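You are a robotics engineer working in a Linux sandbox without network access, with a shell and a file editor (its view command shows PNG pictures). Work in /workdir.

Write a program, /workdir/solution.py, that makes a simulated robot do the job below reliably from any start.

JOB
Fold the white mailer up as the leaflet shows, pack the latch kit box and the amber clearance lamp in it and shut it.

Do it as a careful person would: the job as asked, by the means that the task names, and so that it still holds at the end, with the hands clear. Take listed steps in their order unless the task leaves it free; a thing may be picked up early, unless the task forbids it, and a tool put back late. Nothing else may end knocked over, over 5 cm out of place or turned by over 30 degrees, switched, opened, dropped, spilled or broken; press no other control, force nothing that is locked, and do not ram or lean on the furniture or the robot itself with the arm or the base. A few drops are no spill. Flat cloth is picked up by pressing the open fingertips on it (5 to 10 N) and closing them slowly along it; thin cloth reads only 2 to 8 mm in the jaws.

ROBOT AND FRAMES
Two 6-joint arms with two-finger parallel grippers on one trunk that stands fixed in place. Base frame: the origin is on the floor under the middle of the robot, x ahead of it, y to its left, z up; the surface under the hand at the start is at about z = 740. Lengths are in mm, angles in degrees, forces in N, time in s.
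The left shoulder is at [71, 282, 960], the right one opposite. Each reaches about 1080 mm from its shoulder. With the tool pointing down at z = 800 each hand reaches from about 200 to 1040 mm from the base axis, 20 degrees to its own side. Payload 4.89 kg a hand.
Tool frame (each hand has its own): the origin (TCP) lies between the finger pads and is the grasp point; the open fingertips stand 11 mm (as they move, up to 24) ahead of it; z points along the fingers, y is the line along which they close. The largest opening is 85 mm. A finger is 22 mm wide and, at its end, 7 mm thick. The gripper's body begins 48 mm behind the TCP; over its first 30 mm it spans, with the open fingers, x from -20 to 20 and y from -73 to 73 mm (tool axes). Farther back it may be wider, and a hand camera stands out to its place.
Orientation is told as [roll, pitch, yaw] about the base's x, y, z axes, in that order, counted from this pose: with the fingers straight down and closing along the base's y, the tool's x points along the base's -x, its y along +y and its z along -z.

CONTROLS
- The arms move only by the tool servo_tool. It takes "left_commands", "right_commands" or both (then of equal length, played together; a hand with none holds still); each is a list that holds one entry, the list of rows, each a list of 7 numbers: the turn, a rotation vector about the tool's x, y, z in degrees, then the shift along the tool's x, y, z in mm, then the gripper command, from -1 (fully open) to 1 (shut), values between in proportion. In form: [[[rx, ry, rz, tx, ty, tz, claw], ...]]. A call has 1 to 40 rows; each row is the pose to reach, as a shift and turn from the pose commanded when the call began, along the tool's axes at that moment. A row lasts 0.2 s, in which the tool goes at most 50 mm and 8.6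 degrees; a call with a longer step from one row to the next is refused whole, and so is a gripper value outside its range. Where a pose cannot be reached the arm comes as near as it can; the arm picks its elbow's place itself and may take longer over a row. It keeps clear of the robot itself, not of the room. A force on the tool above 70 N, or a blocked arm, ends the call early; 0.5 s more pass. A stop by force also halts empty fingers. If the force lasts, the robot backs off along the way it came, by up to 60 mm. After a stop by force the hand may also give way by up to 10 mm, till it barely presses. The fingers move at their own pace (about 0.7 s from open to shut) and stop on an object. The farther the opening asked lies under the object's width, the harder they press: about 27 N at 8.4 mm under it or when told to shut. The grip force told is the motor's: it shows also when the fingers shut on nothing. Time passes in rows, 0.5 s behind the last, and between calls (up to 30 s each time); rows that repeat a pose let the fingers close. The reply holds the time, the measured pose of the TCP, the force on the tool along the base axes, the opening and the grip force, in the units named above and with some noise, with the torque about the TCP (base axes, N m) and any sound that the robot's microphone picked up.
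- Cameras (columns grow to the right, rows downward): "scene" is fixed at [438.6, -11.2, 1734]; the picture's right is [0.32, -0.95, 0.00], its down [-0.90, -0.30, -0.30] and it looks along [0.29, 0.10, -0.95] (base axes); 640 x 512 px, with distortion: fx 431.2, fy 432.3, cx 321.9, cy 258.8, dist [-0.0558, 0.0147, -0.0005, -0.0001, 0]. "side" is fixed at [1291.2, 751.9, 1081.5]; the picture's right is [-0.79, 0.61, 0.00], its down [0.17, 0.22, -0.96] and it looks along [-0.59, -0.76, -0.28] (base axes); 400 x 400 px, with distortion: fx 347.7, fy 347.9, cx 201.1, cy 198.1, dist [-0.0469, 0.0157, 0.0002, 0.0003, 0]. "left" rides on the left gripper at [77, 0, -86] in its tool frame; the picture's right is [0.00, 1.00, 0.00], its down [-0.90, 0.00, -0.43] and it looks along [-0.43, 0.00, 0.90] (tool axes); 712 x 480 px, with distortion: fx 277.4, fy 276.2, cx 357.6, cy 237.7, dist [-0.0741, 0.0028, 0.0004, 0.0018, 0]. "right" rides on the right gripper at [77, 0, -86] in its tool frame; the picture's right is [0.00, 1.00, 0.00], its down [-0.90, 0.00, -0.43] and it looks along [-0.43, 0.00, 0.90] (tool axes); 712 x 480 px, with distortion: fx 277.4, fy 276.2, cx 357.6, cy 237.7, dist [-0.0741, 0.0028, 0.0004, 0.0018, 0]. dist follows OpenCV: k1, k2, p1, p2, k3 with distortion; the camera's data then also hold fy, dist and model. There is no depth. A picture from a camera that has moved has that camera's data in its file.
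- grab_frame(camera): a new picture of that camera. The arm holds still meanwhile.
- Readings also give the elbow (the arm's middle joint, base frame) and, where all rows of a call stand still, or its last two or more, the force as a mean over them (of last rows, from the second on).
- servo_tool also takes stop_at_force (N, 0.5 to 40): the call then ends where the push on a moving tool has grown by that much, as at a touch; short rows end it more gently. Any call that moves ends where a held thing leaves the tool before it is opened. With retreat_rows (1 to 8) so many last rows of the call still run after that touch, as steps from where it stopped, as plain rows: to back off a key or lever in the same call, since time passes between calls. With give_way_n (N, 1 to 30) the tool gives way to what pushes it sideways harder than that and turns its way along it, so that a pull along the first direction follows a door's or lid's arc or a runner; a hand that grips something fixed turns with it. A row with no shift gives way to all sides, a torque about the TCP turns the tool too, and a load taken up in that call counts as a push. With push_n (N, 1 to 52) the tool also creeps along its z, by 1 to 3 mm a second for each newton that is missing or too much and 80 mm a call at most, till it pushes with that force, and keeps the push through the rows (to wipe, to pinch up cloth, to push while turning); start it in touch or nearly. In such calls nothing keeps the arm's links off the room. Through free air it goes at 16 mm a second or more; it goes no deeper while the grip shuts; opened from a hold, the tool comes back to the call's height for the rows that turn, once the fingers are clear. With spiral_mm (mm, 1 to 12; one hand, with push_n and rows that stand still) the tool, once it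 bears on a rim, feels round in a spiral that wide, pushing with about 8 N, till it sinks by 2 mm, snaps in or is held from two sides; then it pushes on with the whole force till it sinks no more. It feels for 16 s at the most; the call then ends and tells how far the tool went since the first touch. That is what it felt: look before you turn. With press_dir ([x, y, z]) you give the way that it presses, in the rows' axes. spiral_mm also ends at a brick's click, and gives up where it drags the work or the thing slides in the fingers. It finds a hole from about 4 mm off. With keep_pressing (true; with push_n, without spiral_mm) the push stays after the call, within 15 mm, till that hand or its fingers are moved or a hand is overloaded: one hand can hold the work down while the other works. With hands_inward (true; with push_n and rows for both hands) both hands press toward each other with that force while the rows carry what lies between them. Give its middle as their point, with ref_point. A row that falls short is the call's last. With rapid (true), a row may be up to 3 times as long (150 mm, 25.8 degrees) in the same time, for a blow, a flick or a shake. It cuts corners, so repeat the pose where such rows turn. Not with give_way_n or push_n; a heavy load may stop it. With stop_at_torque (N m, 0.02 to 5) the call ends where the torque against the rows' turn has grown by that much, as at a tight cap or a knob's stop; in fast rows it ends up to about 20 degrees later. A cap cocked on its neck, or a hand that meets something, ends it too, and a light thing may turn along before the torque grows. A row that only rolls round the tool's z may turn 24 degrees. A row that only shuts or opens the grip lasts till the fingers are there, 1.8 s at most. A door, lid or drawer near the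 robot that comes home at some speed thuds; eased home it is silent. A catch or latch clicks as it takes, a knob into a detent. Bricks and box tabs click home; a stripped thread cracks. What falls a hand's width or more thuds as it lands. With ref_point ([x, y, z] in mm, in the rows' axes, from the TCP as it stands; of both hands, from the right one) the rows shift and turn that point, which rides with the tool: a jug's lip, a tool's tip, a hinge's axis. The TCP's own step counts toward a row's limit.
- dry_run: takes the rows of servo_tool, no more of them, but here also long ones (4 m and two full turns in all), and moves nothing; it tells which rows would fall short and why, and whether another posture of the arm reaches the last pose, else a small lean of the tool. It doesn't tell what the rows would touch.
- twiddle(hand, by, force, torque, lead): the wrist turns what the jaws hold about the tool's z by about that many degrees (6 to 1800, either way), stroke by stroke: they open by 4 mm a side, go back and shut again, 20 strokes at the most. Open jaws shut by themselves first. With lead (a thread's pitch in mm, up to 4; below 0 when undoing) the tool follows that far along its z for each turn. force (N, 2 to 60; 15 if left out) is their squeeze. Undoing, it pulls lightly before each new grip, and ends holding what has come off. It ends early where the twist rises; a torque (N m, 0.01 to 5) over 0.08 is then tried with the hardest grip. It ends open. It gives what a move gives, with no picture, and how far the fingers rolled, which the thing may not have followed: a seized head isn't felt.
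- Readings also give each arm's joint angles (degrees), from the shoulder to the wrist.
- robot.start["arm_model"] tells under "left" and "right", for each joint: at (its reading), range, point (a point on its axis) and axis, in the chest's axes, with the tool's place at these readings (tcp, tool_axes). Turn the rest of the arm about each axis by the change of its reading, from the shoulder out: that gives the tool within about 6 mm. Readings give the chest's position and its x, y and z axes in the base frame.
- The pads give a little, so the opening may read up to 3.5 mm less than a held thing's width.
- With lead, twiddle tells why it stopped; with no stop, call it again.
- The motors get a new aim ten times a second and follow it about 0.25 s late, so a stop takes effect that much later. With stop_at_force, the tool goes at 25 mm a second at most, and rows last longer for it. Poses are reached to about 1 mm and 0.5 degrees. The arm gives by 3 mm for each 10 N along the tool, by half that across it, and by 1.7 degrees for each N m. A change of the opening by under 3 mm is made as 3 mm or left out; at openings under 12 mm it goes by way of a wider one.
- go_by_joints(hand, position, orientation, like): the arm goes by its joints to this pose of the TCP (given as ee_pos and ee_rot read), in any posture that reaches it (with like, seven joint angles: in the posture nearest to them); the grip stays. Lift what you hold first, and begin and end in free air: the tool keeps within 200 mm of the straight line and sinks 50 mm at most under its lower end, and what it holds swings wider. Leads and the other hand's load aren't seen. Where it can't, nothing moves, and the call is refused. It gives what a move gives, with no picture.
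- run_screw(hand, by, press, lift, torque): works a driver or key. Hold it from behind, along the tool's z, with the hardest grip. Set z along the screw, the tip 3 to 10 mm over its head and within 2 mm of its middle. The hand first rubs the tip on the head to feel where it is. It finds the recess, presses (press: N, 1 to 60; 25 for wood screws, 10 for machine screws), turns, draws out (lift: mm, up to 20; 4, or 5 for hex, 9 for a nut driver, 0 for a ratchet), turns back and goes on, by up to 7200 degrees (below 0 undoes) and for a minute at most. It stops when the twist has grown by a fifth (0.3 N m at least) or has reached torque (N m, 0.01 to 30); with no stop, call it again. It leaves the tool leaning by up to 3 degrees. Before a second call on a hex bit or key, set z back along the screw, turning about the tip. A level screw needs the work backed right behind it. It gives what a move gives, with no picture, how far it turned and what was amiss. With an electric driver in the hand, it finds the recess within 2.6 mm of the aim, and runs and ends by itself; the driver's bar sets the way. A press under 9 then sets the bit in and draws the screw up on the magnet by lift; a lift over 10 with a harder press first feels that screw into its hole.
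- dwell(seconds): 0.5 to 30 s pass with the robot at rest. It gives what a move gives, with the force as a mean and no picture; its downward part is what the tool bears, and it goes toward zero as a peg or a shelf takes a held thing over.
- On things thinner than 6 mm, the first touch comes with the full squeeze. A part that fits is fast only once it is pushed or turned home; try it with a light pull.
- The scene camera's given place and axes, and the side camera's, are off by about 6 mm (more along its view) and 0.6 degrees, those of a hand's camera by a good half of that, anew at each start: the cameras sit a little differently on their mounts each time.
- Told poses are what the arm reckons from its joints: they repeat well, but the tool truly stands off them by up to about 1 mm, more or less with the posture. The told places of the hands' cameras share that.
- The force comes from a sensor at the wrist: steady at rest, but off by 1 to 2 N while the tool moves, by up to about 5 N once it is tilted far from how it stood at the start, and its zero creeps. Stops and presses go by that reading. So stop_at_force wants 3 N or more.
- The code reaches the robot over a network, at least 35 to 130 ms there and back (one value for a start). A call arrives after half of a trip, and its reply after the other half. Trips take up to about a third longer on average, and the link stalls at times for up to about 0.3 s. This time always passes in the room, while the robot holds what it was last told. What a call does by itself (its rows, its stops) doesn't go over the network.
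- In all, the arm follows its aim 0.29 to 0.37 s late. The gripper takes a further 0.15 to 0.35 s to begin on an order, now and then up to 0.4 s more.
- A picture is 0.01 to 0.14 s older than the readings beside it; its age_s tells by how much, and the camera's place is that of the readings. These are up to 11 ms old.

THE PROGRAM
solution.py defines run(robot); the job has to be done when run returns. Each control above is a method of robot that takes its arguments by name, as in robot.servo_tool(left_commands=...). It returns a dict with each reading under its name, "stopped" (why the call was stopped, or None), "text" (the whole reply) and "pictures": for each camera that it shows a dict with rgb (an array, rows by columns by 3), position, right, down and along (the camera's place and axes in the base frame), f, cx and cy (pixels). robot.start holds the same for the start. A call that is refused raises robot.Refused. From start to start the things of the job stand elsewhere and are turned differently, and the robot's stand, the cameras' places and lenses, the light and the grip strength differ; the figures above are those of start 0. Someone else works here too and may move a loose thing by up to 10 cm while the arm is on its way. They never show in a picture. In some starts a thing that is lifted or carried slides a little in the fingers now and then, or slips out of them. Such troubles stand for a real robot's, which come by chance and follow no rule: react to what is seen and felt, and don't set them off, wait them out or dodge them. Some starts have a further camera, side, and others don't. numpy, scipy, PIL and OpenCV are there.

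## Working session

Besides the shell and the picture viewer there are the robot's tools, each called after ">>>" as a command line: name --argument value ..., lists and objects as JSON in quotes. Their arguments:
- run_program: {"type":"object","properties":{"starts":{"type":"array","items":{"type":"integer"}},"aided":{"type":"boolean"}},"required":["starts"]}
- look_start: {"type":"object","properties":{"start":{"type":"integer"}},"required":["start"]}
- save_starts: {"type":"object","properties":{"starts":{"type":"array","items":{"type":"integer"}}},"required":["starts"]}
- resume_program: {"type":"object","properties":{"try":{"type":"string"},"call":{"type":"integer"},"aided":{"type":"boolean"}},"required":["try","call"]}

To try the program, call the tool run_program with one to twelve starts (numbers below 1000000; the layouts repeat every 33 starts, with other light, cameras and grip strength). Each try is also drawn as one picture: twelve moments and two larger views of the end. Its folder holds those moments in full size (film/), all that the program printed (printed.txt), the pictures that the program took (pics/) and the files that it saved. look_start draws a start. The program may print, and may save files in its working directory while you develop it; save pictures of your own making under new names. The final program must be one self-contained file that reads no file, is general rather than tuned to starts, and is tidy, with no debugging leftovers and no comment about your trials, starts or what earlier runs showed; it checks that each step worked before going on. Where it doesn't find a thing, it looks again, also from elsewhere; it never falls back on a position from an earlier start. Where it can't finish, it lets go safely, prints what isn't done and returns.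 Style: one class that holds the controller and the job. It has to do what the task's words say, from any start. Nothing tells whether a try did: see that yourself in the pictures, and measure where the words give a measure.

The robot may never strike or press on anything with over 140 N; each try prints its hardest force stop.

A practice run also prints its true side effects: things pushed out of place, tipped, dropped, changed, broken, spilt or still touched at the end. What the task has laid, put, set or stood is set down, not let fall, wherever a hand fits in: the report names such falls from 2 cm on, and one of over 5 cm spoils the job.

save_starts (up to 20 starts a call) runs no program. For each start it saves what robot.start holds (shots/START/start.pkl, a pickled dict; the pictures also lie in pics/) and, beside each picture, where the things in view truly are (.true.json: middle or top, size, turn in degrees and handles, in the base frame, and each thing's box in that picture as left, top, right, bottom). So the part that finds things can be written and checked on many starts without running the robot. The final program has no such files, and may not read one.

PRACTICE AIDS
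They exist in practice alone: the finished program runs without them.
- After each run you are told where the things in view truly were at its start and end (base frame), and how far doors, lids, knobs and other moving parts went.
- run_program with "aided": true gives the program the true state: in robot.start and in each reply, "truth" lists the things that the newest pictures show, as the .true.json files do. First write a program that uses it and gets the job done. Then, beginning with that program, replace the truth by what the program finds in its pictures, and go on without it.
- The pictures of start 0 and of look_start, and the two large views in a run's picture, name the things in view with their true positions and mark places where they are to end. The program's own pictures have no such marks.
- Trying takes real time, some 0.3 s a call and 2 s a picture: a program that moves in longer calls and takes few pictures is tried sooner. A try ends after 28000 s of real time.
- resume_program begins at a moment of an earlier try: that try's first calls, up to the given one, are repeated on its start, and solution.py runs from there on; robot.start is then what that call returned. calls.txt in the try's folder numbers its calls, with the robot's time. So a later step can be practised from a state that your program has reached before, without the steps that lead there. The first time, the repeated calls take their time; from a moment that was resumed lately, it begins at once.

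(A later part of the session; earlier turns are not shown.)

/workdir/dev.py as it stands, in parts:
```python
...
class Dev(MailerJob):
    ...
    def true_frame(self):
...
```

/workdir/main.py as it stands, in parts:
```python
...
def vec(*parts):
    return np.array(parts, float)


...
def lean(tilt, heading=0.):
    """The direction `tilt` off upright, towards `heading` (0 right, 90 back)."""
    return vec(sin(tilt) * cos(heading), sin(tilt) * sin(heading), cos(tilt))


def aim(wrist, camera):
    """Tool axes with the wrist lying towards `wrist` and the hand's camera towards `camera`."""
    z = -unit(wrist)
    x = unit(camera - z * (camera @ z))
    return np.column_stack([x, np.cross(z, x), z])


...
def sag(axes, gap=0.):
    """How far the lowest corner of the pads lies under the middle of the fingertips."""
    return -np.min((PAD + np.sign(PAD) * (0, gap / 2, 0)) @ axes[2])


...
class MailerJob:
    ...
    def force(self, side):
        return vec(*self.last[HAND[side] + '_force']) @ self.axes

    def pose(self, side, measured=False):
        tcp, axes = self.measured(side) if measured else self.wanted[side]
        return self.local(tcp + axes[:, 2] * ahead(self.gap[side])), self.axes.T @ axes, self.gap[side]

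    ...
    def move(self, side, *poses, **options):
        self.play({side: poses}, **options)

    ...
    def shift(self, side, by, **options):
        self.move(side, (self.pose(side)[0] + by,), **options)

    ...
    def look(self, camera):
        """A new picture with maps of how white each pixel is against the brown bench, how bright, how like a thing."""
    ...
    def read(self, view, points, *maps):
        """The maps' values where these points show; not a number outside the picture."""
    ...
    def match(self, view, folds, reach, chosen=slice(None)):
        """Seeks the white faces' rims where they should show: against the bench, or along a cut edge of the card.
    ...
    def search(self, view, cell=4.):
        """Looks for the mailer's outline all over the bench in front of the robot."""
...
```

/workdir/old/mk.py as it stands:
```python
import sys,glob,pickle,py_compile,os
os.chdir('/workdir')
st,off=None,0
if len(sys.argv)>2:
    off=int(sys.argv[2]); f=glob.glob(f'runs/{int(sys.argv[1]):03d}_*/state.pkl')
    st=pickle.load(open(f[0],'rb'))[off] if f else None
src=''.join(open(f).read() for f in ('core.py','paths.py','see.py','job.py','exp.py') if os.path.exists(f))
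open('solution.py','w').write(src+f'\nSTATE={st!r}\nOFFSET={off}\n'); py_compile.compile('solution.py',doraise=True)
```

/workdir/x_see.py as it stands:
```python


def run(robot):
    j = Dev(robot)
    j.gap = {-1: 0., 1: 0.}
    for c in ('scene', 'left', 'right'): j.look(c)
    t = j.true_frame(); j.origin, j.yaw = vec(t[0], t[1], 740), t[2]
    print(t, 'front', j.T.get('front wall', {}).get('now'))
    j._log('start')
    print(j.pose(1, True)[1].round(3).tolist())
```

>>> resume_program --try "079_start5227" --call 166 --aided true

```text
start 5227: the program ran to its end; ended at 292 s after 3 calls; force stops 0; side effects: ml box is still touched; ml box front is still touched; picture: runs/082_start5227/film.png
truly, at the start (base frame, mm): white mailer middle [732.0, 116.0, 741.0], turned -142.0 degrees; latch kit box middle [948.0, 314.0, 749.0], turned -164.0 degrees; white mailer inside top [734.0, 113.0, 743.0], turned -142.0 degrees; amber clearance lamp middle [497.0, -133.0, 749.0], turned -115.0 degrees; white mailer right inner wall middle [578.0, -3.0, 741.0], turned to 0.0 degrees (shut 90.0, open 0.0); white mailer right wall top middle [606.0, 18.0, 741.0], turned to 0.0 degrees (shut 90.0, open 0.0); white mailer right back ear middle [694.0, -20.0, 741.0], turned to 0.0 degrees (shut 90.0, open 0.0); white mailer right outer wall middle [633.0, 39.0, 741.0], turned to -0.0 degrees (shut 90.0, open 0.0); white mailer right lid wing middle [753.0, -82.0, 741.0], turned to 0.0 degrees (shut 90.0, open 0.0); white mailer right front ear middle [590.0, 113.0, 741.0], turned to -0.0 degrees (shut 90.0, open 0.0); white mailer front wall middle [680.0, 183.0, 741.0], turned to 0.0 degrees (shut 90.0, open 0.0); brown bullet plug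 middle [656.0, -372.0, 746.0], turned 45.0 degrees; brown bullet plug middle [634.0, -395.0, 746.0], turned 45.0 degrees; green bullet plug middle [617.0, -411.0, 746.0], turned 45.0 degrees; white mailer left front ear middle [770.0, 252.0, 741.0], turned to -0.0 degrees (shut 90.0, open 0.0); white mailer back wall middle [784.0, 48.0, 741.0], turned to -0.0 degrees (shut 90.0, open 0.0)
truly, at the end (base frame, mm): white mailer middle [658.0, 1.0, 741.0], turned -106.0 degrees; latch kit box middle [948.0, 314.0, 749.0], turned -164.0 degrees; white mailer inside top [662.0, 0.0, 743.0], turned -106.0 degrees; amber clearance lamp middle [411.0, -109.0, 749.0], turned -138.0 degrees; white mailer front wall middle [576.0, 24.0, 741.0], turned to 0.0 degrees (shut 90.0, open 0.0); white mailer left outer wall middle [692.0, 122.0, 742.0], turned to 0.2 degrees (shut 90.0, open 0.0); white mailer left front ear middle [608.0, 134.0, 742.0], turned to 0.1 degrees (shut 90.0, open 0.0); white mailer left back ear middle [750.0, 92.0, 772.0], turned to -23.2 degrees (shut 90.0, open 0.0); white mailer back wall middle [711.0, -13.0, 773.0], turned to 89.7 degrees (shut 90.0, open 0.0); white mailer left wall top middle [701.0, 155.0, 742.0], turned to 0.1 degrees (shut 90.0, open 0.0); white mailer left lid wing middle [745.0, 86.0, 857.0], turned to 0.1 degrees (shut 90.0, open 0.0); white mailer lid middle [717.0, -15.0, 857.0], turned to -6.8 degrees (shut 90.0, open 0.0); white mailer left inner wall middle [711.0, 188.0, 742.0], turned to -0.0 degrees (shut 90.0, open 0.0); white mailer right front ear middle [547.0, -85.0, 742.0], turned to 0.2 degrees (shut 90.0, open 0.0); white mailer right outer wall middle [625.0, -119.0, 742.0], turned to 0.1 degrees (shut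 90.0, open 0.0); white mailer right back ear middle [690.0, -123.0, 772.0], turned to -23.2 degrees (shut 90.0, open 0.0)
truly, parts that move: white mailer right inner wall turns from 90 (shut) to 0 (open) degrees: 0 at the start, 0 to 0 on the way, 0 at the end; white mailer right wall top turns from 90 (shut) to 0 (open) degrees: 0 at the start, 0 to 0 on the way, 0 at the end; white mailer right back ear turns from 90 (shut) to 0 (open) degrees: 0 at the start, -23.3 to 0 on the way, -23.2 at the end; white mailer right outer wall turns from 90 (shut) to 0 (open) degrees: -0 at the start, -0 to 0.2 on the way, 0.1 at the end; white mailer right lid wing turns from 90 (shut) to 0 (open) degrees: 0 at the start, 0 to 0 on the way, 0 at the end; white mailer right front ear turns from 90 (shut) to 0 (open) degrees: -0 at the start, -0 to 0.2 on the way, 0.2 at the end; white mailer front wall turns from 90 (shut) to 0 (open) degrees: 0 at the start, 0 to 0.1 on the way, 0 at the end; white mailer left front ear turns from 90 (shut) to 0 (open) degrees: -0 at the start, -0 to 0.1 on the way, 0.1 at the end
[ 658.2    1.4 -105.6] front 0.0
   start l [-45.1 -15.5  10.1] F[ 2.7 -5.3 35.5] g0.0 r [ -24.  -112.5    3. ] F[ 0.2 -3.8  4.8] g0.0 
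[[1.0, -0.001, -0.003], [-0.001, -1.0, -0.002], [-0.003, 0.002, -1.0]]
```

```bash
cd /workdir && cat > st.py <<'E'
import glob,re,numpy as np,collections
rows=collections.defaultdict(list)
num=lambda s:[float(x) for x in re.findall(r'-?\d+\.?\d*',s)]
for f in sorted(glob.glob('runs/0[4-9]*/dev.txt')):
    L=open(f).read().splitlines(); step=None
    for i,l in enumerate(L):
        if l.startswith('=='): step=l[3:].split(' #')[0]
        if 'does not find the edge' in l: rows[step].append((f[5:-8],'NOEDGE'))
        if re.match(r'   edge -?\d',l):
            e=num(l); hand='l' if step in('raise the back wall','bend the left wall') else 'r'
            m=re.search(r'(?:edge| ) '+hand+r' \[(.*?)\] F\[(.*?)\]',L[i+1].replace('edge l','edge  l').replace('edge r','edge  r').replace(' r [','  r ['))
            p,F=num(m[1]),num(m[2])
            m=re.search(r' '+hand+r' \[(.*?)\] F\[(.*?)\]',L[i+2]) if L[i+2].startswith('   arc') else None
            Fa=num(m[2]) if m else None
            ok=Fa is not None and np.linalg.norm(Fa)>2.5
            rows[step].append((f[5:-8],ok,e,p[2],round(np.hypot(*F[:2]),1),F[2],Fa and round(float(np.linalg.norm(Fa)),1)))
for s,r in rows.items():
    good=[x for x in r if x[1] is True or x[1] is np.True_]
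    print(s,len(r),'good',len(good))
    A=np.array([(x[2][0],x[2][1],x[3]-x[2][1],x[4],x[5],x[6]) for x in good if len(x[2])>2 and x[2][2]<3])
    if len(A): print('  edge,bench,lift,Flat,Fz,Farc',*[np.percentile(A,q,0).round(1) for q in (0,10,50,90,100)],sep='\n     ')
    for x in r:
        if not any(x is g for g in good): print('   BAD',x)
E
python3 st.py
```

```text
raise the back wall 43 good 39
  edge,bench,lift,Flat,Fz,Farc
     [-5.4 -0.7 -0.2  5.6 -1.   4.6]
     [-4.  -0.5 -0.   6.4 -0.5  5. ]
     [-3.  -0.1  0.2  7.8  0.2  6.4]
     [-1.7  0.2  0.5 10.3  2.1  7.7]
     [-1.2  1.   0.9 10.7  3.   8.9]
   BAD ('048_start22', np.False_, [-3.6, 0.1], 0.5, np.float64(9.0), 0.0, 0.8)
   BAD ('048_start22', np.False_, [4.5, 0.0], -0.1, np.float64(9.6), 1.6, 1.1)
   BAD ('048_start22', np.False_, [3.9, -0.1], 0.0, np.float64(11.8), 0.8, 0.8)
   BAD ('048_start22', np.False_, [4.3, -0.3], 0.0, np.float64(9.6), 2.9, 0.8)
bend the front wall 44 good 39
  edge,bench,lift,Flat,Fz,Farc
     [-5.4 -0.7 -0.1  8.7 -1.3  8. ]
     [-4.5 -0.3 -0.1  9.2 -0.5  8.8]
     [-3.6  0.   0.1 10.6  1.2 10.1]
     [-2.2  0.4  0.5 12.2  2.8 11.5]
     [-1.6  0.9  0.7 13.   4.2 12.7]
   BAD ('048_start16', False, [-4.2, -0.0], 0.2, np.float64(10.3), -0.6, None)
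   BAD ('061_start9', np.False_, [-2.8, 0.2, 0.0], 0.3, np.float64(9.1), 1.2, 0.7)
   BAD ('069_start1231', 'NOEDGE')
   BAD ('074_start2162', np.False_, [-4.2, 0.0, 0.0], 0.1, np.float64(8.2), 0.9, 0.8)
   BAD ('080_start5227', False, [-5.2, -0.0, 0.0], 1.0, np.float64(10.9), 0.3, None)
bend the left wall 37 good 37
  edge,bench,lift,Flat,Fz,Farc
     [-2.9 -0.8 -0.3  7.7 -1.   4.9]
     [-2.9 -0.6  0.1  8.4 -0.4  5.7]
     [-2.  -0.1  0.5  9.4  0.1  6.4]
     [-1.3  0.2  1.2 10.2  0.7  7.2]
     [-1.   0.6  1.6 10.7  1.   7.4]
bend the right wall 36 good 26
  edge,bench,lift,Flat,Fz,Farc
     [-3.  -0.7 -0.1  7.8 -0.6  2.5]
     [-2.7 -0.2  0.   7.9 -0.2  2.6]
     [-1.7  0.1  0.8  8.8  0.2  3. ]
     [-1.2  0.2  1.1 10.4  0.9  4. ]
     [-1.1  1.   1.3 11.7  1.   4.9]
   BAD ('048_start20', np.False_, [3.6, 0.2], 0.3, np.float64(8.7), 1.1, 1.6)
   BAD ('048_start30', np.False_, [4.4, -0.0], 0.8, np.float64(10.3), 0.8, 0.9)
   BAD ('061_start12', np.False_, [-1.4, -0.1, 0.0], -0.1, np.float64(8.4), 0.2, 2.3)
   BAD ('061_start15', np.False_, [-2.0, -0.0, 0.0], 0.8, np.float64(8.7), 0.0, 2.4)
   BAD ('066_start13', np.False_, [-2.4, -0.2, 0.0], 0.0, np.float64(7.8), 0.3, 2.5)
   BAD ('069_start1023', np.False_, [-1.9, -0.3, 0.0], -0.3, np.float64(7.4), -0.8, 1.8)
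   BAD ('069_start1058', np.False_, [-2.1, -0.4, 0.0], 0.0, np.float64(8.8), 0.4, 2.4)
   BAD ('069_start1127', np.False_, [-1.6, -0.2, 0.0], 0.1, np.float64(6.9), 0.1, 2.4)
   BAD ('069_start1231', np.False_, [-1.3, -0.6, 0.0], -0.3, np.float64(7.7), 1.2, 2.3)
   BAD ('069_start1269', np.False_, [-2.1, -0.0, 0.0], 0.9, np.float64(8.2), -0.5, 1.6)
```

```bash
cd /workdir && cat > x_edge.py <<'E'


def run(robot):
    import sys
    sys.stdout, real = open('dev.txt', 'w', buffering=1), sys.stdout
    j = Dev(robot)
    j.gap = {-1: 0., 1: 0.}
    def frame():
        j.T = {}
        for c in ('scene', 'right'): j.look(c)
        t = j.true_frame(); j.origin, j.yaw = vec(t[0], t[1], 740), t[2]
    frame()
    for tilt, h in ((0, -1.5), (0, -0.5), (0, 0.3), (0, 0.9), (0, 1.5), (4, -0.5), (-4, -0.5)):
        axes = aim(lean(tilt, 90), X)
        s = sag(axes)
        j.move(1, (vec(-23, -132, 12), axes), hold=2)
        frame()
        j.move(1, (vec(-23, -129, 12), axes), (vec(-23, -129, 3 + s),), (vec(-23, -129, h + s),), step=4, hold=2)
        print('== tilt', tilt, 'h', h)
        j.shift(1, 3 * Y, hold=2)
        for k in range(14):
            j.shift(1, 1.2 * Y, hold=1)
            p, F = j.pose(1, True)[0], j.force(1)
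            print(f'{p[1]:.1f},{p[2] - s:.1f} ({F[1]:.1f},{F[2]:.1f}) L{j.pose(-1, True)[0][1]:.1f}', end=' | ')
            if F[1] < -13 or p[2] - s > 2.5: break
        print()
        j.move(1, (vec(-23, -132, 4),), hold=1)
    sys.stdout = real
E
python3 mk.py x=x_edge.py
```

```text
(no output)
```

>>> resume_program --try "079_start5227" --call 151 --aided true

```text
start 5227: the program ran to its end; ended at 377 s after 99 calls; force stops 0; side effects: ml box is still touched; picture: runs/083_start5227/film.png
truly, at the start (base frame, mm): white mailer middle [732.0, 116.0, 741.0], turned -142.0 degrees; latch kit box middle [948.0, 314.0, 749.0], turned -164.0 degrees; white mailer inside top [734.0, 113.0, 743.0], turned -142.0 degrees; amber clearance lamp middle [497.0, -133.0, 749.0], turned -115.0 degrees; white mailer right inner wall middle [578.0, -3.0, 741.0], turned to 0.0 degrees (shut 90.0, open 0.0); white mailer right wall top middle [606.0, 18.0, 741.0], turned to 0.0 degrees (shut 90.0, open 0.0); white mailer right back ear middle [694.0, -20.0, 741.0], turned to 0.0 degrees (shut 90.0, open 0.0); white mailer right outer wall middle [633.0, 39.0, 741.0], turned to -0.0 degrees (shut 90.0, open 0.0); white mailer right lid wing middle [753.0, -82.0, 741.0], turned to 0.0 degrees (shut 90.0, open 0.0); white mailer right front ear middle [590.0, 113.0, 741.0], turned to -0.0 degrees (shut 90.0, open 0.0); white mailer front wall middle [680.0, 183.0, 741.0], turned to 0.0 degrees (shut 90.0, open 0.0); brown bullet plug middle [656.0, -372.0, 746.0], turned 45.0 degrees; brown bullet plug middle [634.0, -395.0, 746.0], turned 45.0 degrees; green bullet plug middle [617.0, -411.0, 746.0], turned 45.0 degrees; white mailer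 left front ear middle [770.0, 252.0, 741.0], turned to -0.0 degrees (shut 90.0, open 0.0); white mailer back wall middle [784.0, 48.0, 741.0], turned to -0.0 degrees (shut 90.0, open 0.0)
truly, at the end (base frame, mm): white mailer middle [662.0, 1.0, 741.0], turned -105.0 degrees; latch kit box middle [948.0, 314.0, 749.0], turned -164.0 degrees; white mailer inside top [666.0, 0.0, 743.0], turned -105.0 degrees; amber clearance lamp middle [411.0, -109.0, 749.0], turned -138.0 degrees; white mailer front wall middle [580.0, 23.0, 742.0], turned to 1.3 degrees (shut 90.0, open 0.0); white mailer left outer wall middle [694.0, 122.0, 742.0], turned to 0.2 degrees (shut 90.0, open 0.0); white mailer left front ear middle [610.0, 133.0, 742.0], turned to 0.1 degrees (shut 90.0, open 0.0); white mailer left back ear middle [752.0, 93.0, 771.0], turned to -23.1 degrees (shut 90.0, open 0.0); white mailer back wall middle [714.0, -13.0, 773.0], turned to 89.2 degrees (shut 90.0, open 0.0); white mailer left wall top middle [703.0, 156.0, 742.0], turned to 0.1 degrees (shut 90.0, open 0.0); white mailer left lid wing middle [749.0, 87.0, 857.0], turned to 0.1 degrees (shut 90.0, open 0.0); white mailer lid middle [722.0, -15.0, 856.0], turned to -7.0 degrees (shut 90.0, open 0.0); white mailer left inner wall middle [712.0, 189.0, 742.0], turned to -0.0 degrees (shut 90.0, open 0.0); white mailer right front ear middle [551.0, -87.0, 742.0], turned to 0.2 degrees (shut 90.0, open 0.0); white mailer right outer wall middle [630.0, -119.0, 742.0], turned to 0.2 degrees (shut 90.0, open 0.0); white mailer right back ear middle [695.0, -123.0, 771.0], turned to -23.1 degrees (shut 90.0, open 0.0)
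truly, parts that move: white mailer right inner wall turns from 90 (shut) to 0 (open) degrees: 0 at the start, 0 to 0 on the way, 0 at the end; white mailer right wall top turns from 90 (shut) to 0 (open) degrees: 0 at the start, 0 to 0 on the way, 0 at the end; white mailer right back ear turns from 90 (shut) to 0 (open) degrees: 0 at the start, -23.3 to 0 on the way, -23.1 at the end; white mailer right outer wall turns from 90 (shut) to 0 (open) degrees: -0 at the start, -0 to 0.3 on the way, 0.2 at the end; white mailer right lid wing turns from 90 (shut) to 0 (open) degrees: 0 at the start, 0 to 0 on the way, 0 at the end; white mailer right front ear turns from 90 (shut) to 0 (open) degrees: -0 at the start, -0 to 0.2 on the way, 0.2 at the end; white mailer front wall turns from 90 (shut) to 0 (open) degrees: 0 at the start, 0 to 1.3 on the way, 1.3 at the end; white mailer left front ear turns from 90 (shut) to 0 (open) degrees: -0 at the start, -0 to 0.1 on the way, 0.1 at the end
```

```bash
cd /workdir && cat runs/083_*/dev.txt
```

```text
== tilt 0 h -1.5
-125.1,-0.0 (-2.8,4.3) L-15.7 | -124.5,-0.0 (-3.1,4.3) L-15.7 | -123.0,-0.0 (-3.0,4.2) L-15.7 | -122.8,-0.0 (-4.3,4.4) L-15.6 | -122.5,-0.0 (-7.4,5.5) L-15.6 | -122.3,-0.0 (-9.5,5.6) L-15.5 | -121.7,0.1 (-11.6,5.7) L-15.1 | -121.4,0.1 (-12.8,6.4) L-14.8 | -120.4,0.3 (-14.0,6.5) L-14.4 | 
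== tilt 0 h -0.5
-124.3,-0.0 (-1.9,1.4) L-15.8 | -123.9,-0.1 (-2.5,1.2) L-15.7 | -123.0,0.1 (-3.4,1.7) L-15.6 | -122.9,0.1 (-5.0,2.2) L-15.6 | -122.6,0.1 (-7.1,2.1) L-15.7 | -122.0,-0.3 (-10.1,2.9) L-15.7 | -121.6,-0.3 (-12.5,3.3) L-15.5 | -121.6,-0.1 (-14.5,4.1) L-15.4 | 
== tilt 0 h 0.3
-124.2,0.5 (-1.1,0.2) L-15.7 | -123.2,0.5 (-0.8,0.5) L-15.6 | -122.7,0.2 (-2.9,-0.4) L-15.6 | -122.4,0.4 (-4.4,-0.5) L-15.6 | -122.1,0.3 (-7.9,-0.1) L-15.6 | -121.8,0.3 (-10.3,0.2) L-15.4 | -121.7,0.4 (-10.6,0.1) L-15.4 | -121.2,0.1 (-13.7,-0.5) L-15.2 | 
== tilt 0 h 0.9
-124.1,1.1 (-0.6,0.1) L-15.8 | -123.3,0.5 (-0.3,-0.3) L-15.8 | -123.0,0.8 (-2.7,-0.3) L-15.7 | -122.7,0.7 (-4.6,-0.6) L-15.7 | -122.3,0.7 (-7.1,0.5) L-15.7 | -121.8,0.8 (-9.8,0.3) L-15.7 | -121.7,0.7 (-10.3,0.1) L-15.6 | -121.4,0.3 (-13.4,0.8) L-15.5 | 
== tilt 0 h 1.5
-124.4,1.5 (-0.7,0.2) L-15.6 | -123.7,2.0 (-0.6,-0.1) L-15.6 | -122.6,1.3 (-2.9,-0.9) L-15.6 | -122.4,1.4 (-4.6,-0.9) L-15.6 | -122.1,1.4 (-6.6,-0.7) L-15.6 | -121.7,1.3 (-10.5,-0.2) L-15.6 | -121.6,1.1 (-11.7,-0.1) L-15.5 | -121.2,1.0 (-14.0,0.0) L-15.4 | 
== tilt 4 h -0.5
-124.7,-0.3 (-1.8,1.7) L-15.9 | -123.4,-0.3 (-2.9,1.8) L-15.9 | -123.2,-0.3 (-6.2,2.4) L-15.9 | -123.2,-0.3 (-6.4,2.3) L-15.9 | -123.1,-0.3 (-9.9,3.3) L-15.9 | -122.6,-0.2 (-12.5,3.6) L-15.8 | -122.5,-0.2 (-15.5,4.2) L-15.8 | 
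== tilt -4 h -0.5
-124.8,-0.3 (-1.8,1.4) L-15.9 | -123.3,-0.2 (-1.6,1.8) L-15.9 | -123.1,-0.2 (-3.1,2.2) L-15.9 | -122.8,-0.4 (-5.2,2.0) L-15.9 | -122.5,-0.4 (-8.4,3.0) L-15.9 | -122.1,-0.4 (-11.2,3.4) L-15.8 | -121.7,-0.6 (-14.4,3.8) L-15.8 | 
```

```bash
cd /workdir && python3 mk.py x=x_see.py
```

```text
(no output)
```

>>> resume_program --try "079_start5227" --call 155 --aided true

```text
start 5227: the program ran to its end; ended at 276 s after 3 calls; force stops 0; side effects: ml box is still touched; picture: runs/084_start5227/film.png
truly, at the start (base frame, mm): white mailer middle [732.0, 116.0, 741.0], turned -142.0 degrees; latch kit box middle [948.0, 314.0, 749.0], turned -164.0 degrees; white mailer inside top [734.0, 113.0, 743.0], turned -142.0 degrees; amber clearance lamp middle [497.0, -133.0, 749.0], turned -115.0 degrees; white mailer right inner wall middle [578.0, -3.0, 741.0], turned to 0.0 degrees (shut 90.0, open 0.0); white mailer right wall top middle [606.0, 18.0, 741.0], turned to 0.0 degrees (shut 90.0, open 0.0); white mailer right back ear middle [694.0, -20.0, 741.0], turned to 0.0 degrees (shut 90.0, open 0.0); white mailer right outer wall middle [633.0, 39.0, 741.0], turned to -0.0 degrees (shut 90.0, open 0.0); white mailer right lid wing middle [753.0, -82.0, 741.0], turned to 0.0 degrees (shut 90.0, open 0.0); white mailer right front ear middle [590.0, 113.0, 741.0], turned to -0.0 degrees (shut 90.0, open 0.0); white mailer front wall middle [680.0, 183.0, 741.0], turned to 0.0 degrees (shut 90.0, open 0.0); brown bullet plug middle [656.0, -372.0, 746.0], turned 45.0 degrees; brown bullet plug middle [634.0, -395.0, 746.0], turned 45.0 degrees; green bullet plug middle [617.0, -411.0, 746.0], turned 45.0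 degrees; white mailer left front ear middle [770.0, 252.0, 741.0], turned to -0.0 degrees (shut 90.0, open 0.0); white mailer back wall middle [784.0, 48.0, 741.0], turned to -0.0 degrees (shut 90.0, open 0.0)
truly, at the end (base frame, mm): white mailer middle [658.0, 2.0, 741.0], turned -106.0 degrees; latch kit box middle [948.0, 314.0, 749.0], turned -164.0 degrees; white mailer inside top [662.0, 0.0, 743.0], turned -106.0 degrees; amber clearance lamp middle [411.0, -109.0, 749.0], turned -138.0 degrees; white mailer front wall middle [576.0, 24.0, 742.0], turned to 0.1 degrees (shut 90.0, open 0.0); white mailer left outer wall middle [691.0, 122.0, 742.0], turned to 0.2 degrees (shut 90.0, open 0.0); white mailer left front ear middle [607.0, 134.0, 742.0], turned to 0.1 degrees (shut 90.0, open 0.0); white mailer left back ear middle [749.0, 92.0, 772.0], turned to -23.3 degrees (shut 90.0, open 0.0); white mailer back wall middle [710.0, -13.0, 773.0], turned to 89.7 degrees (shut 90.0, open 0.0); white mailer left wall top middle [701.0, 156.0, 742.0], turned to 0.1 degrees (shut 90.0, open 0.0); white mailer left lid wing middle [745.0, 87.0, 857.0], turned to 0.1 degrees (shut 90.0, open 0.0); white mailer lid middle [717.0, -15.0, 857.0], turned to -6.8 degrees (shut 90.0, open 0.0); white mailer left inner wall middle [710.0, 189.0, 742.0], turned to -0.0 degrees (shut 90.0, open 0.0); white mailer right front ear middle [546.0, -86.0, 742.0], turned to 0.2 degrees (shut 90.0, open 0.0); white mailer right outer wall middle [624.0, -119.0, 742.0], turned to 0.2 degrees (shut 90.0, open 0.0); white mailer right back ear middle [689.0, -123.0, 772.0], turned to -23.3 degrees (shut 90.0, open 0.0)
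truly, parts that move: white mailer right inner wall turns from 90 (shut) to 0 (open) degrees: 0 at the start, 0 to 0 on the way, 0 at the end; white mailer right wall top turns from 90 (shut) to 0 (open) degrees: 0 at the start, 0 to 0 on the way, 0 at the end; white mailer right back ear turns from 90 (shut) to 0 (open) degrees: 0 at the start, -23.3 to 0 on the way, -23.3 at the end; white mailer right outer wall turns from 90 (shut) to 0 (open) degrees: -0 at the start, -0 to 0.2 on the way, 0.2 at the end; white mailer right lid wing turns from 90 (shut) to 0 (open) degrees: 0 at the start, 0 to 0 on the way, 0 at the end; white mailer right front ear turns from 90 (shut) to 0 (open) degrees: -0 at the start, -0 to 0.2 on the way, 0.2 at the end; white mailer front wall turns from 90 (shut) to 0 (open) degrees: 0 at the start, 0 to 0.1 on the way, 0.1 at the end; white mailer left front ear turns from 90 (shut) to 0 (open) degrees: -0 at the start, -0 to 0.1 on the way, 0.1 at the end
[ 658.     1.6 -105.6] front 0.1
   start l [-45.  -15.8  10.1] F[ 2.9 -6.8 36.1] g0.0 r [ -23.7 -129.8    0.1] F[-0.5 -1.6  4. ] g0.0 
[[1.0, -0.002, -0.003], [-0.002, -1.0, 0.0], [-0.003, 0.0, -1.0]]
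```

>>> resume_program --try "079_start5227" --call 161 --aided true

```text
start 5227: the program ran to its end; ended at 284 s after 3 calls; force stops 0; side effects: ml box is still touched; ml box front is still touched; picture: runs/085_start5227/film.png
truly, at the start (base frame, mm): white mailer middle [732.0, 116.0, 741.0], turned -142.0 degrees; latch kit box middle [948.0, 314.0, 749.0], turned -164.0 degrees; white mailer inside top [734.0, 113.0, 743.0], turned -142.0 degrees; amber clearance lamp middle [497.0, -133.0, 749.0], turned -115.0 degrees; white mailer right inner wall middle [578.0, -3.0, 741.0], turned to 0.0 degrees (shut 90.0, open 0.0); white mailer right wall top middle [606.0, 18.0, 741.0], turned to 0.0 degrees (shut 90.0, open 0.0); white mailer right back ear middle [694.0, -20.0, 741.0], turned to 0.0 degrees (shut 90.0, open 0.0); white mailer right outer wall middle [633.0, 39.0, 741.0], turned to -0.0 degrees (shut 90.0, open 0.0); white mailer right lid wing middle [753.0, -82.0, 741.0], turned to 0.0 degrees (shut 90.0, open 0.0); white mailer right front ear middle [590.0, 113.0, 741.0], turned to -0.0 degrees (shut 90.0, open 0.0); white mailer front wall middle [680.0, 183.0, 741.0], turned to 0.0 degrees (shut 90.0, open 0.0); brown bullet plug middle [656.0, -372.0, 746.0], turned 45.0 degrees; brown bullet plug middle [634.0, -395.0, 746.0], turned 45.0 degrees; green bullet plug middle [617.0, -411.0, 746.0], turned 45.0 degrees; white mailer left front ear middle [770.0, 252.0, 741.0], turned to -0.0 degrees (shut 90.0, open 0.0); white mailer back wall middle [784.0, 48.0, 741.0], turned to -0.0 degrees (shut 90.0, open 0.0)
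truly, at the end (base frame, mm): white mailer middle [658.0, 1.0, 741.0], turned -106.0 degrees; latch kit box middle [948.0, 314.0, 749.0], turned -164.0 degrees; white mailer inside top [662.0, 0.0, 743.0], turned -106.0 degrees; amber clearance lamp middle [411.0, -109.0, 749.0], turned -138.0 degrees; white mailer front wall middle [576.0, 24.0, 741.0], turned to 0.0 degrees (shut 90.0, open 0.0); white mailer left outer wall middle [692.0, 122.0, 742.0], turned to 0.2 degrees (shut 90.0, open 0.0); white mailer left front ear middle [608.0, 134.0, 742.0], turned to 0.1 degrees (shut 90.0, open 0.0); white mailer left back ear middle [750.0, 92.0, 772.0], turned to -23.3 degrees (shut 90.0, open 0.0); white mailer back wall middle [710.0, -13.0, 773.0], turned to 89.7 degrees (shut 90.0, open 0.0); white mailer left wall top middle [701.0, 155.0, 742.0], turned to 0.1 degrees (shut 90.0, open 0.0); white mailer left lid wing middle [745.0, 86.0, 857.0], turned to 0.1 degrees (shut 90.0, open 0.0); white mailer lid middle [717.0, -15.0, 857.0], turned to -6.8 degrees (shut 90.0, open 0.0); white mailer left inner wall middle [710.0, 188.0, 742.0], turned to -0.0 degrees (shut 90.0, open 0.0); white mailer right front ear middle [547.0, -85.0, 742.0], turned to 0.2 degrees (shut 90.0, open 0.0); white mailer right outer wall middle [625.0, -119.0, 742.0], turned to 0.1 degrees (shut 90.0, open 0.0); white mailer right back ear middle [689.0, -123.0, 772.0], turned to -23.3 degrees (shut 90.0, open 0.0)
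truly, parts that move: white mailer right inner wall turns from 90 (shut) to 0 (open) degrees: 0 at the start, 0 to 0 on the way, 0 at the end; white mailer right wall top turns from 90 (shut) to 0 (open) degrees: 0 at the start, 0 to 0 on the way, 0 at the end; white mailer right back ear turns from 90 (shut) to 0 (open) degrees: 0 at the start, -23.3 to 0 on the way, -23.3 at the end; white mailer right outer wall turns from 90 (shut) to 0 (open) degrees: -0 at the start, -0 to 0.2 on the way, 0.1 at the end; white mailer right lid wing turns from 90 (shut) to 0 (open) degrees: 0 at the start, 0 to 0 on the way, 0 at the end; white mailer right front ear turns from 90 (shut) to 0 (open) degrees: -0 at the start, -0 to 0.2 on the way, 0.2 at the end; white mailer front wall turns from 90 (shut) to 0 (open) degrees: 0 at the start, 0 to 0.1 on the way, 0 at the end; white mailer left front ear turns from 90 (shut) to 0 (open) degrees: -0 at the start, -0 to 0.1 on the way, 0.1 at the end
[ 658.     1.4 -105.6] front 0.0
   start l [-45.1 -15.5  10.1] F[ 2.7 -6.  35.8] g0.0 r [ -23.9 -121.3    2.3] F[ 0.7 -3.5  4.9] g0.0 
[[1.0, -0.002, -0.003], [-0.002, -1.0, -0.002], [-0.003, 0.002, -1.0]]
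```

```bash
cd /workdir && wc -l main.py && ls && sed -n 1,330p main.py
```

```text
1260 main.py
__pycache__
base.py
bench.py
box.txt
brief.sh
dev.py
edge.pkl
edge.py
fake.py
geo.py
goals.pkl
kin.py
leaf.pkl
leaf.py
lib.py
main.py
main_048.py
mk.py
mk.sh
model.py
mont.py
old
pics
prof.py
resid.py
rolls.py
runs
scan2.py
scans.py
shots
show.py
solution.py
spots.pkl
st.py
start0
sweep.py
t1.py
t10.py
t11.py
t12.py
t13.py
t2.py
t3.py
t4.py
t5.py
t6.py
t7.py
t8.py
t9.py
v
x1.py
x2.py
x3.py
x4.py
x5.py
x6.py
x7.py
x8.py
x_edge.py
x_far.py
x_near.py
x_see.py
zoom.py
"""Folds the white mailer up, packs the latch kit box and the amber clearance lamp in it and shuts it.

Places are given in the mailer's frame: the origin is on the bench under the middle of its floor, x runs to its right,
y towards its lid, z up. A pose is (middle of the fingertips, tool axes, opening). Poses are written for the right
hand (side 1) and mirrored for the left (side -1). Folded card springs back, so every crease is overbent and held.
"""
import re

import cv2
import numpy as np
from scipy.spatial.transform import Rotation

X, Y, Z = np.eye(3)
HAND = {-1: 'left', 1: 'right'}
END = {-1: 'front', 1: 'back'}
HALF_CARD = 1.4
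PAD = np.array([(x, y, z) for x in (-11, 11) for y, z in ((-6.5, 0), (6.5, 0), (-12.5, -6.5), (12.5, -6.5))])

# Each thing: the side that takes it, its width, the size and the heights of its coloured part, the x at which it is
# set down in the mailer and at which it ends, where it rises on its way in, and where it may wait on the bench.
KIT, LAMP = 'latch kit box', 'amber clearance lamp'
THINGS = {KIT: dict(side=-1, width=48, size=(85, 48), heights=(0, 18), slot=-18, berth=-42,
                    gate=(-225, -20), aside=(-290, 130)),
          LAMP: dict(side=1, width=36, size=(82, 29), heights=(8, 17), slot=24, berth=24,
                     gate=(130, -150), aside=(170, -205))}


def vec(*parts):
    return np.array(parts, float)


def unit(v):
    return v / np.linalg.norm(v, axis=-1, keepdims=True)


def sin(degrees):
    return np.sin(np.radians(degrees))


def cos(degrees):
    return np.cos(np.radians(degrees))


def rot(axis, degrees):
    return Rotation.from_rotvec(axis * degrees, degrees=True).as_matrix()


def span(first, last, step):
    return np.linspace(first, last, int(np.ceil(abs(last - first) / step)) + 1)


def lean(tilt, heading=0.):
    """The direction `tilt` off upright, towards `heading` (0 right, 90 back)."""
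    return vec(sin(tilt) * cos(heading), sin(tilt) * sin(heading), cos(tilt))


def aim(wrist, camera):
    """Tool axes with the wrist lying towards `wrist` and the hand's camera towards `camera`."""
    z = -unit(wrist)
    x = unit(camera - z * (camera @ z))
    return np.column_stack([x, np.cross(z, x), z])


def mirror(side, tip=None, axes=None, gap=None):
    """A pose of the right hand, carried over to the given side; what is left out stays as it is."""
    flip = np.diag([side, 1., 1.])
    return None if tip is None else flip @ tip, None if axes is None else flip @ axes @ np.diag([1., side, 1.]), gap


def ahead(gap):
    """How far the fingertips stand ahead of the TCP at this opening."""
    return np.sqrt(57.5 ** 2 - (gap / 2 - 5.5) ** 2) - 33.2


def sag(axes, gap=0.):
    """How far the lowest corner of the pads lies under the middle of the fingertips."""
    return -np.min((PAD + np.sign(PAD) * (0, gap / 2, 0)) @ axes[2])


def hinged(pivot, out, angle, radius):
    """The point at `radius` on a panel that lay flat towards `out` and is raised by `angle`, and its outer normal."""
    return pivot + radius * (cos(angle) * out + sin(angle) * Z), sin(angle) * out - cos(angle) * Z


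def against(point, normal, axes):
    """The pose in which the shut fingers touch the face of a panel whose middle plane holds `point`."""
    return point + normal * (HALF_CARD + np.max(-PAD @ axes.T @ normal)), axes


def draw_panels():
    """The blank's panels, parents first: parent, a point of the crease, the crease's axis, outline."""
    def whole(half):
        return half + [(-x, y) for x, y in half[::-1]]

    def tall(half):
        return half + [(x, -y) for x, y in half[::-1]]

    panels = {
        'floor': (None, 0 * X, X, whole([(93.4, -54), (93.4, 54)])),
        'front wall': ('floor', -54 * Y, -X,
                       whole([(4, -107.8), (8, -110.7), (10.5, -117.5), (90, -117.5), (90, -54)])),
        'back wall': ('floor', 54 * Y, X, whole([(90, 54), (90, 117)])),
        'lid': ('back wall', 117 * Y, X, whole([(82, 117), (82, 221.5)])),
        'tuck flap': ('lid', 221.5 * Y, X, whole([(78, 221.5), (78, 258), (75, 269), (67, 277), (56, 280)]))}
    ear = [(90, 58), (140.5, 58), (140.7, 100), (116.5, 113.5), (90, 115.6)]
    for side, hand in HAND.items():
        for name, parent, outline in (
                ('front ear', 'front wall', [(x, -y) for x, y in ear]),
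                ('back ear', 'back wall', ear),
                ('outer wall', 'floor', tall([(93.4, 56), (156.3, 56)])),
                ('wall top', f'{hand} outer wall', tall([(156.3, 52), (163.2, 52)])),
                ('inner wall', f'{hand} wall top',
                 tall([(163.2, 52), (225, 48.5), (225, 39), (227.9, 39), (227.9, 18), (225, 18)])),
                ('wing', 'lid', [(82, 119.5), (100, 124.5), (117.3, 138), (137, 164.3), (137, 197), (82, 216.5)])):
            panels[f'{hand} {name}'] = parent, side * outline[0][0] * X, -side * Y, [(side * x, y) for x, y in outline]
    return panels


PANELS = draw_panels()
NAMES = list(PANELS)
LOCKED = {'outer wall': 89.6, 'wall top': 92.7, 'inner wall': 86.7, 'front ear': 89.5, 'back ear': 89.5}
FOOT = vec(93.4, -20, HALF_CARD)
READY = vec(190, -60, 150), aim(lean(15), -Y), 0.
PEEK = vec(190, 0, 180), aim(lean(45), Z), 0.
ALOFT = vec(200, 40, 190), aim(lean(60), Z), 0.
UPRIGHT = rot(X, 5) @ aim(Z, -Y)
PACKING = aim(lean(20, -90), -Y)

# In the base frame: the bench's middle, and where the hands are out of the scene camera's way or overlook the bench.
BENCH = vec(770, 100, 0)
CLEAR = {-1: vec(450, 480, 1000), 1: vec(400, -380, 1000)}
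LOOKOUTS = {-1: vec(800, 400, 1040), 1: vec(540, -170, 1040)}

# Ways to keep the mailer still: the spot that is pressed, tool axes, opening, force, its slant, and the way in.
HOLDS = {'back wall': (vec(40, 88, 2.8), aim(lean(35), Z), 0, 25, 0, vec(0, 0, 60)),
         'floor': (vec(45, -16, 2.8), aim(lean(45), Z), 0, 35, 0, vec(0, -30, 45)),
         'side flap': (vec(185, 0, 2.8), aim(lean(28), Z), 66, 30, 0, vec(0, -25, 45)),
         'astride': (vec(90, -18, 2.8), UPRIGHT, 70, 30, 0, vec(0, 0, 90)),
         'inside': (vec(15, -16, 2.8), UPRIGHT, 0, 30, 0, vec(0, 0, 100)),
         'ridge': (vec(97, -14, 61), aim(lean(25), X), 50, 25, 13, vec(30, -10, 35))}


class MailerJob:
    def __init__(self, robot):
        self.robot, self.last = robot, robot.start
        self.origin, self.yaw = vec(700, 0, 740), -90.
        self.wanted = {side: self.measured(side) for side in HAND}
        self.sent = dict(self.wanted)
        self.gap = {side: min(85., self.opening(side)) for side in HAND}
        self.folds = dict.fromkeys(PANELS, 0.)
        self.locked = set()
        self.mounts = {camera: np.zeros(6) for camera in ('left', 'right', 'scene')}
        self.holding = self.carrying = self.goal = None
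        self.calibrated = self.troubled = False
        self.fetched = set()
        self.clicks = 0
        self.chart_blank()

    # ---------------------------------------------------------------- moving and feeling

    @property
    def axes(self):
        return rot(Z, self.yaw)

    def local(self, point):
        return (point - self.origin) @ self.axes

    def measured(self, side):
        """The TCP and the tool axes in the base frame."""
        turn = Rotation.from_euler('xyz', self.last[HAND[side] + '_ee_rot'], degrees=True).as_matrix()
        return vec(*self.last[HAND[side] + '_ee_pos']), turn @ np.diag([-1., 1., -1.])

    def opening(self, side):
        return self.last[HAND[side] + '_finger_gap']

    def force(self, side):
        return vec(*self.last[HAND[side] + '_force']) @ self.axes

    def pose(self, side, measured=False):
        tcp, axes = self.measured(side) if measured else self.wanted[side]
        return self.local(tcp + axes[:, 2] * ahead(self.gap[side])), self.axes.T @ axes, self.gap[side]

    def to_base(self, tip, axes, gap):
        axes = self.axes @ axes
        return self.origin + self.axes @ tip - axes[:, 2] * ahead(gap), axes, gap

    def row(self, side, tcp, axes, gap):
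        start, start_axes = self.sent[side]
        turn = Rotation.from_matrix(start_axes.T @ axes).as_rotvec(degrees=True)
        return [*turn.tolist(), *((tcp - start) @ start_axes).tolist(), float(np.clip(1 - gap / 42.5, -1, 1))]

    def divide(self, paths, step):
        """Cuts equally long lists of poses, one for each side, into rows that the arms can follow."""
        now = {side: self.pose(side) for side in paths}
        rows = []
        for targets in zip(*paths.values()):
            legs, count = {}, 1
            for side, target in zip(paths, targets):
                old = now[side]
                new = now[side] = [a if b is None else b for a, b in zip(old, (*target, None, None))]
                swing = Rotation.from_matrix(old[1].T @ new[1]).as_rotvec(degrees=True)
                way, angle = np.linalg.norm(new[0] - old[0]), np.linalg.norm(swing)
                count = max(count, way / step, (way + angle / 2) / 42, angle / 7)
                legs[side] = old, new[0] - old[0], swing, new[2] - old[2]
            count = int(np.ceil(count - 1e-6))
            rows += [{side: self.to_base(tip + k * shift, axes @ rot(swing, k), gap + k * change)
                      for side, ((tip, axes, gap), shift, swing, change) in legs.items()}
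                     for k in np.arange(1, count + 1) / count]
        return rows

    def play(self, paths, step=40., hold=0, **options):
        """Runs the hands through their poses. A stop takes the push off an idle hand, which is then put on again."""
        rows = self.divide(paths, step)
        rows += rows[-1:] * hold
        while rows:
            idle = {side: (*self.wanted[side], self.gap[side]) for side in HAND
                    if self.wanted[side] is not self.sent[side]}
            part = [{**idle, **row} for row in rows[:40]]
            self.last = self.robot.servo_tool(**options, **{
                HAND[side] + '_commands': [[self.row(side, *row[side]) for row in part]] for side in part[0]})
            self.clicks += len(re.findall('click', ' '.join(re.findall('heard:.*', self.last['text']))))
            stop = self.last['stopped']
            self._reply()
            if not stop:
                for side, (tcp, axes, self.gap[side]) in part[-1].items():
                    self.wanted[side] = self.sent[side] = tcp, axes
                short = [side for side in HAND if f'{HAND[side]} hand out of reach' in self.last['text']]
                for side in short:
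                    self.wanted[side] = self.sent[side] = self.measured(side)
                if short:
                    raise RuntimeError('a pose is out of reach')
                rows = rows[40:]
                continue
            self.sent = {side: self.measured(side) for side in HAND}
            number = re.search(r'row (\d+)', stop)
            part = part[:int(number[1])] if number else part
            for side in paths:
                self.wanted[side], self.gap[side] = self.sent[side], part[-1][side][2]
            if 'as was asked' in stop:
                return
            if self.carrying or 'left the tool' not in stop:
                raise RuntimeError(stop)
            off = [sum(np.linalg.norm(row[side][0] - self.sent[side][0])
                       + 200 * np.linalg.norm(row[side][1] - self.sent[side][1]) for side in paths) for row in part]
            nearest = len(off) - 1 - int(np.argmin(off[::-1]))
            rows = rows[nearest:nearest + 1] * 3 + rows[nearest + 1:]

    def move(self, side, *poses, **options):
        self.play({side: poses}, **options)

    def work(self, side, *poses, **options):
        """Like move, for poses that are written for the right hand."""
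        self.move(side, *[mirror(side, *pose) for pose in poses], **options)

    def both(self, *poses, **options):
        self.play({side: [mirror(side, *pose) for pose in poses] for side in HAND}, **options)

    def shift(self, side, by, **options):
        self.move(side, (self.pose(side)[0] + by,), **options)

    def grip(self, side, gap):
        self.move(side, (None, None, gap), hold=4)

    def feel_to(self, side, tip, newtons=8., slack=4.):
        """Goes slowly to `tip` and stops at a touch, which may come at most `slack` early."""
        self.move(side, (tip,), step=5, stop_at_force=newtons)
        if np.linalg.norm(self.pose(side)[0] - tip) > slack:
            raise RuntimeError(f'something is in the way of the {HAND[side]} hand')

    def press(self, side, newtons, way=-Z, first=3., feel=2., limit=18.):
        """Leans on what lies just ahead with about this force, and tells whether the force was reached."""
        self.shift(side, 0 * way, hold=2)
        zero, push, depth, gone = self.force(side), 0., first, 0.
        while push < 0.85 * newtons and gone < limit:
            self.shift(side, way * depth, step=1.5, hold=2)
            push, gone = (zero - self.force(side)) @ way, gone + depth
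            depth = feel if push < 3 else np.clip((newtons - push) / 4.5, 0.7, 5.)
        return push > 0.7 * newtons

    def reaches(self, side, *poses):
        reply = self.robot.dry_run(**{HAND[side] + '_commands': [[self.row(side, *self.to_base(*p)) for p in poses]]})
        return 'fall short' not in reply['text']

    def withdraw(self, side, *way):
        """Takes a hand along `way` and back to its waiting pose, from where its camera sees the mailer."""
        self.work(side, *way, READY[:1], READY, hold=2)
        self.wanted[side] = self.sent[side] = self.measured(side)

    def stand(self, spots):
        self.play({side: [(self.local(spot), aim(Z, -X @ self.axes), 0)] for side, spot in spots.items()}, hold=2)

    def hold(self, side, how):
        """Has one hand keep the mailer still and the other wait, and finds the mailer again."""
        if self.holding == (side, how):
            return
        self.release()
        spot, axes, gap, newtons, slant, way_in = HOLDS[how]
        tip = spot + Z * sag(axes, gap)
        self.work(side, (None, axes, gap), (tip + way_in,), hold=2)
        self.locate()
        self.work(side, (tip + way_in,), (tip + Z * min(way_in[2], 30),))
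        self.holding = side, how
        self.work(side, (tip + Z,), step=8)
        if not self.press(side, newtons, -lean(side * slant)):
            raise RuntimeError(f'the {HAND[side]} hand finds nothing to hold down')
        self._log('held')
        self.locate()

    def release(self):
        if self.holding:
            (side, _), self.holding = self.holding, None
            x, y, z = self.pose(side)[0]
            self.withdraw(side, (vec(x * side, y, max(z + 30, 95)),))

    def put_back(self):
        """Sets what is still between the fingers down on the bench beside the mailer."""
        thing = self.carrying
        if thing:
            side, gate = THINGS[thing]['side'], THINGS[thing]['gate']
            x, y, z = self.pose(side)[0]
            if self.opening(side) > self.gap[side] + 5:
                if z > 40 or max(abs(x), abs(y)) < 60:
                    self.move(side, (vec(x, y, max(z, 95)),), (vec(*gate, 95),), (vec(*gate, 40),), step=20)
                self.set_down(thing, self.pose(side)[0] * (1, 1, 0) + 7 * Z, 22)

    def back_off(self, side):
        """Lets go and takes a hand up and away from the mailer, wherever it is."""
        self.carrying = None
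        tip, axes, _ = self.pose(side)
        if tip[2] < 240:
```

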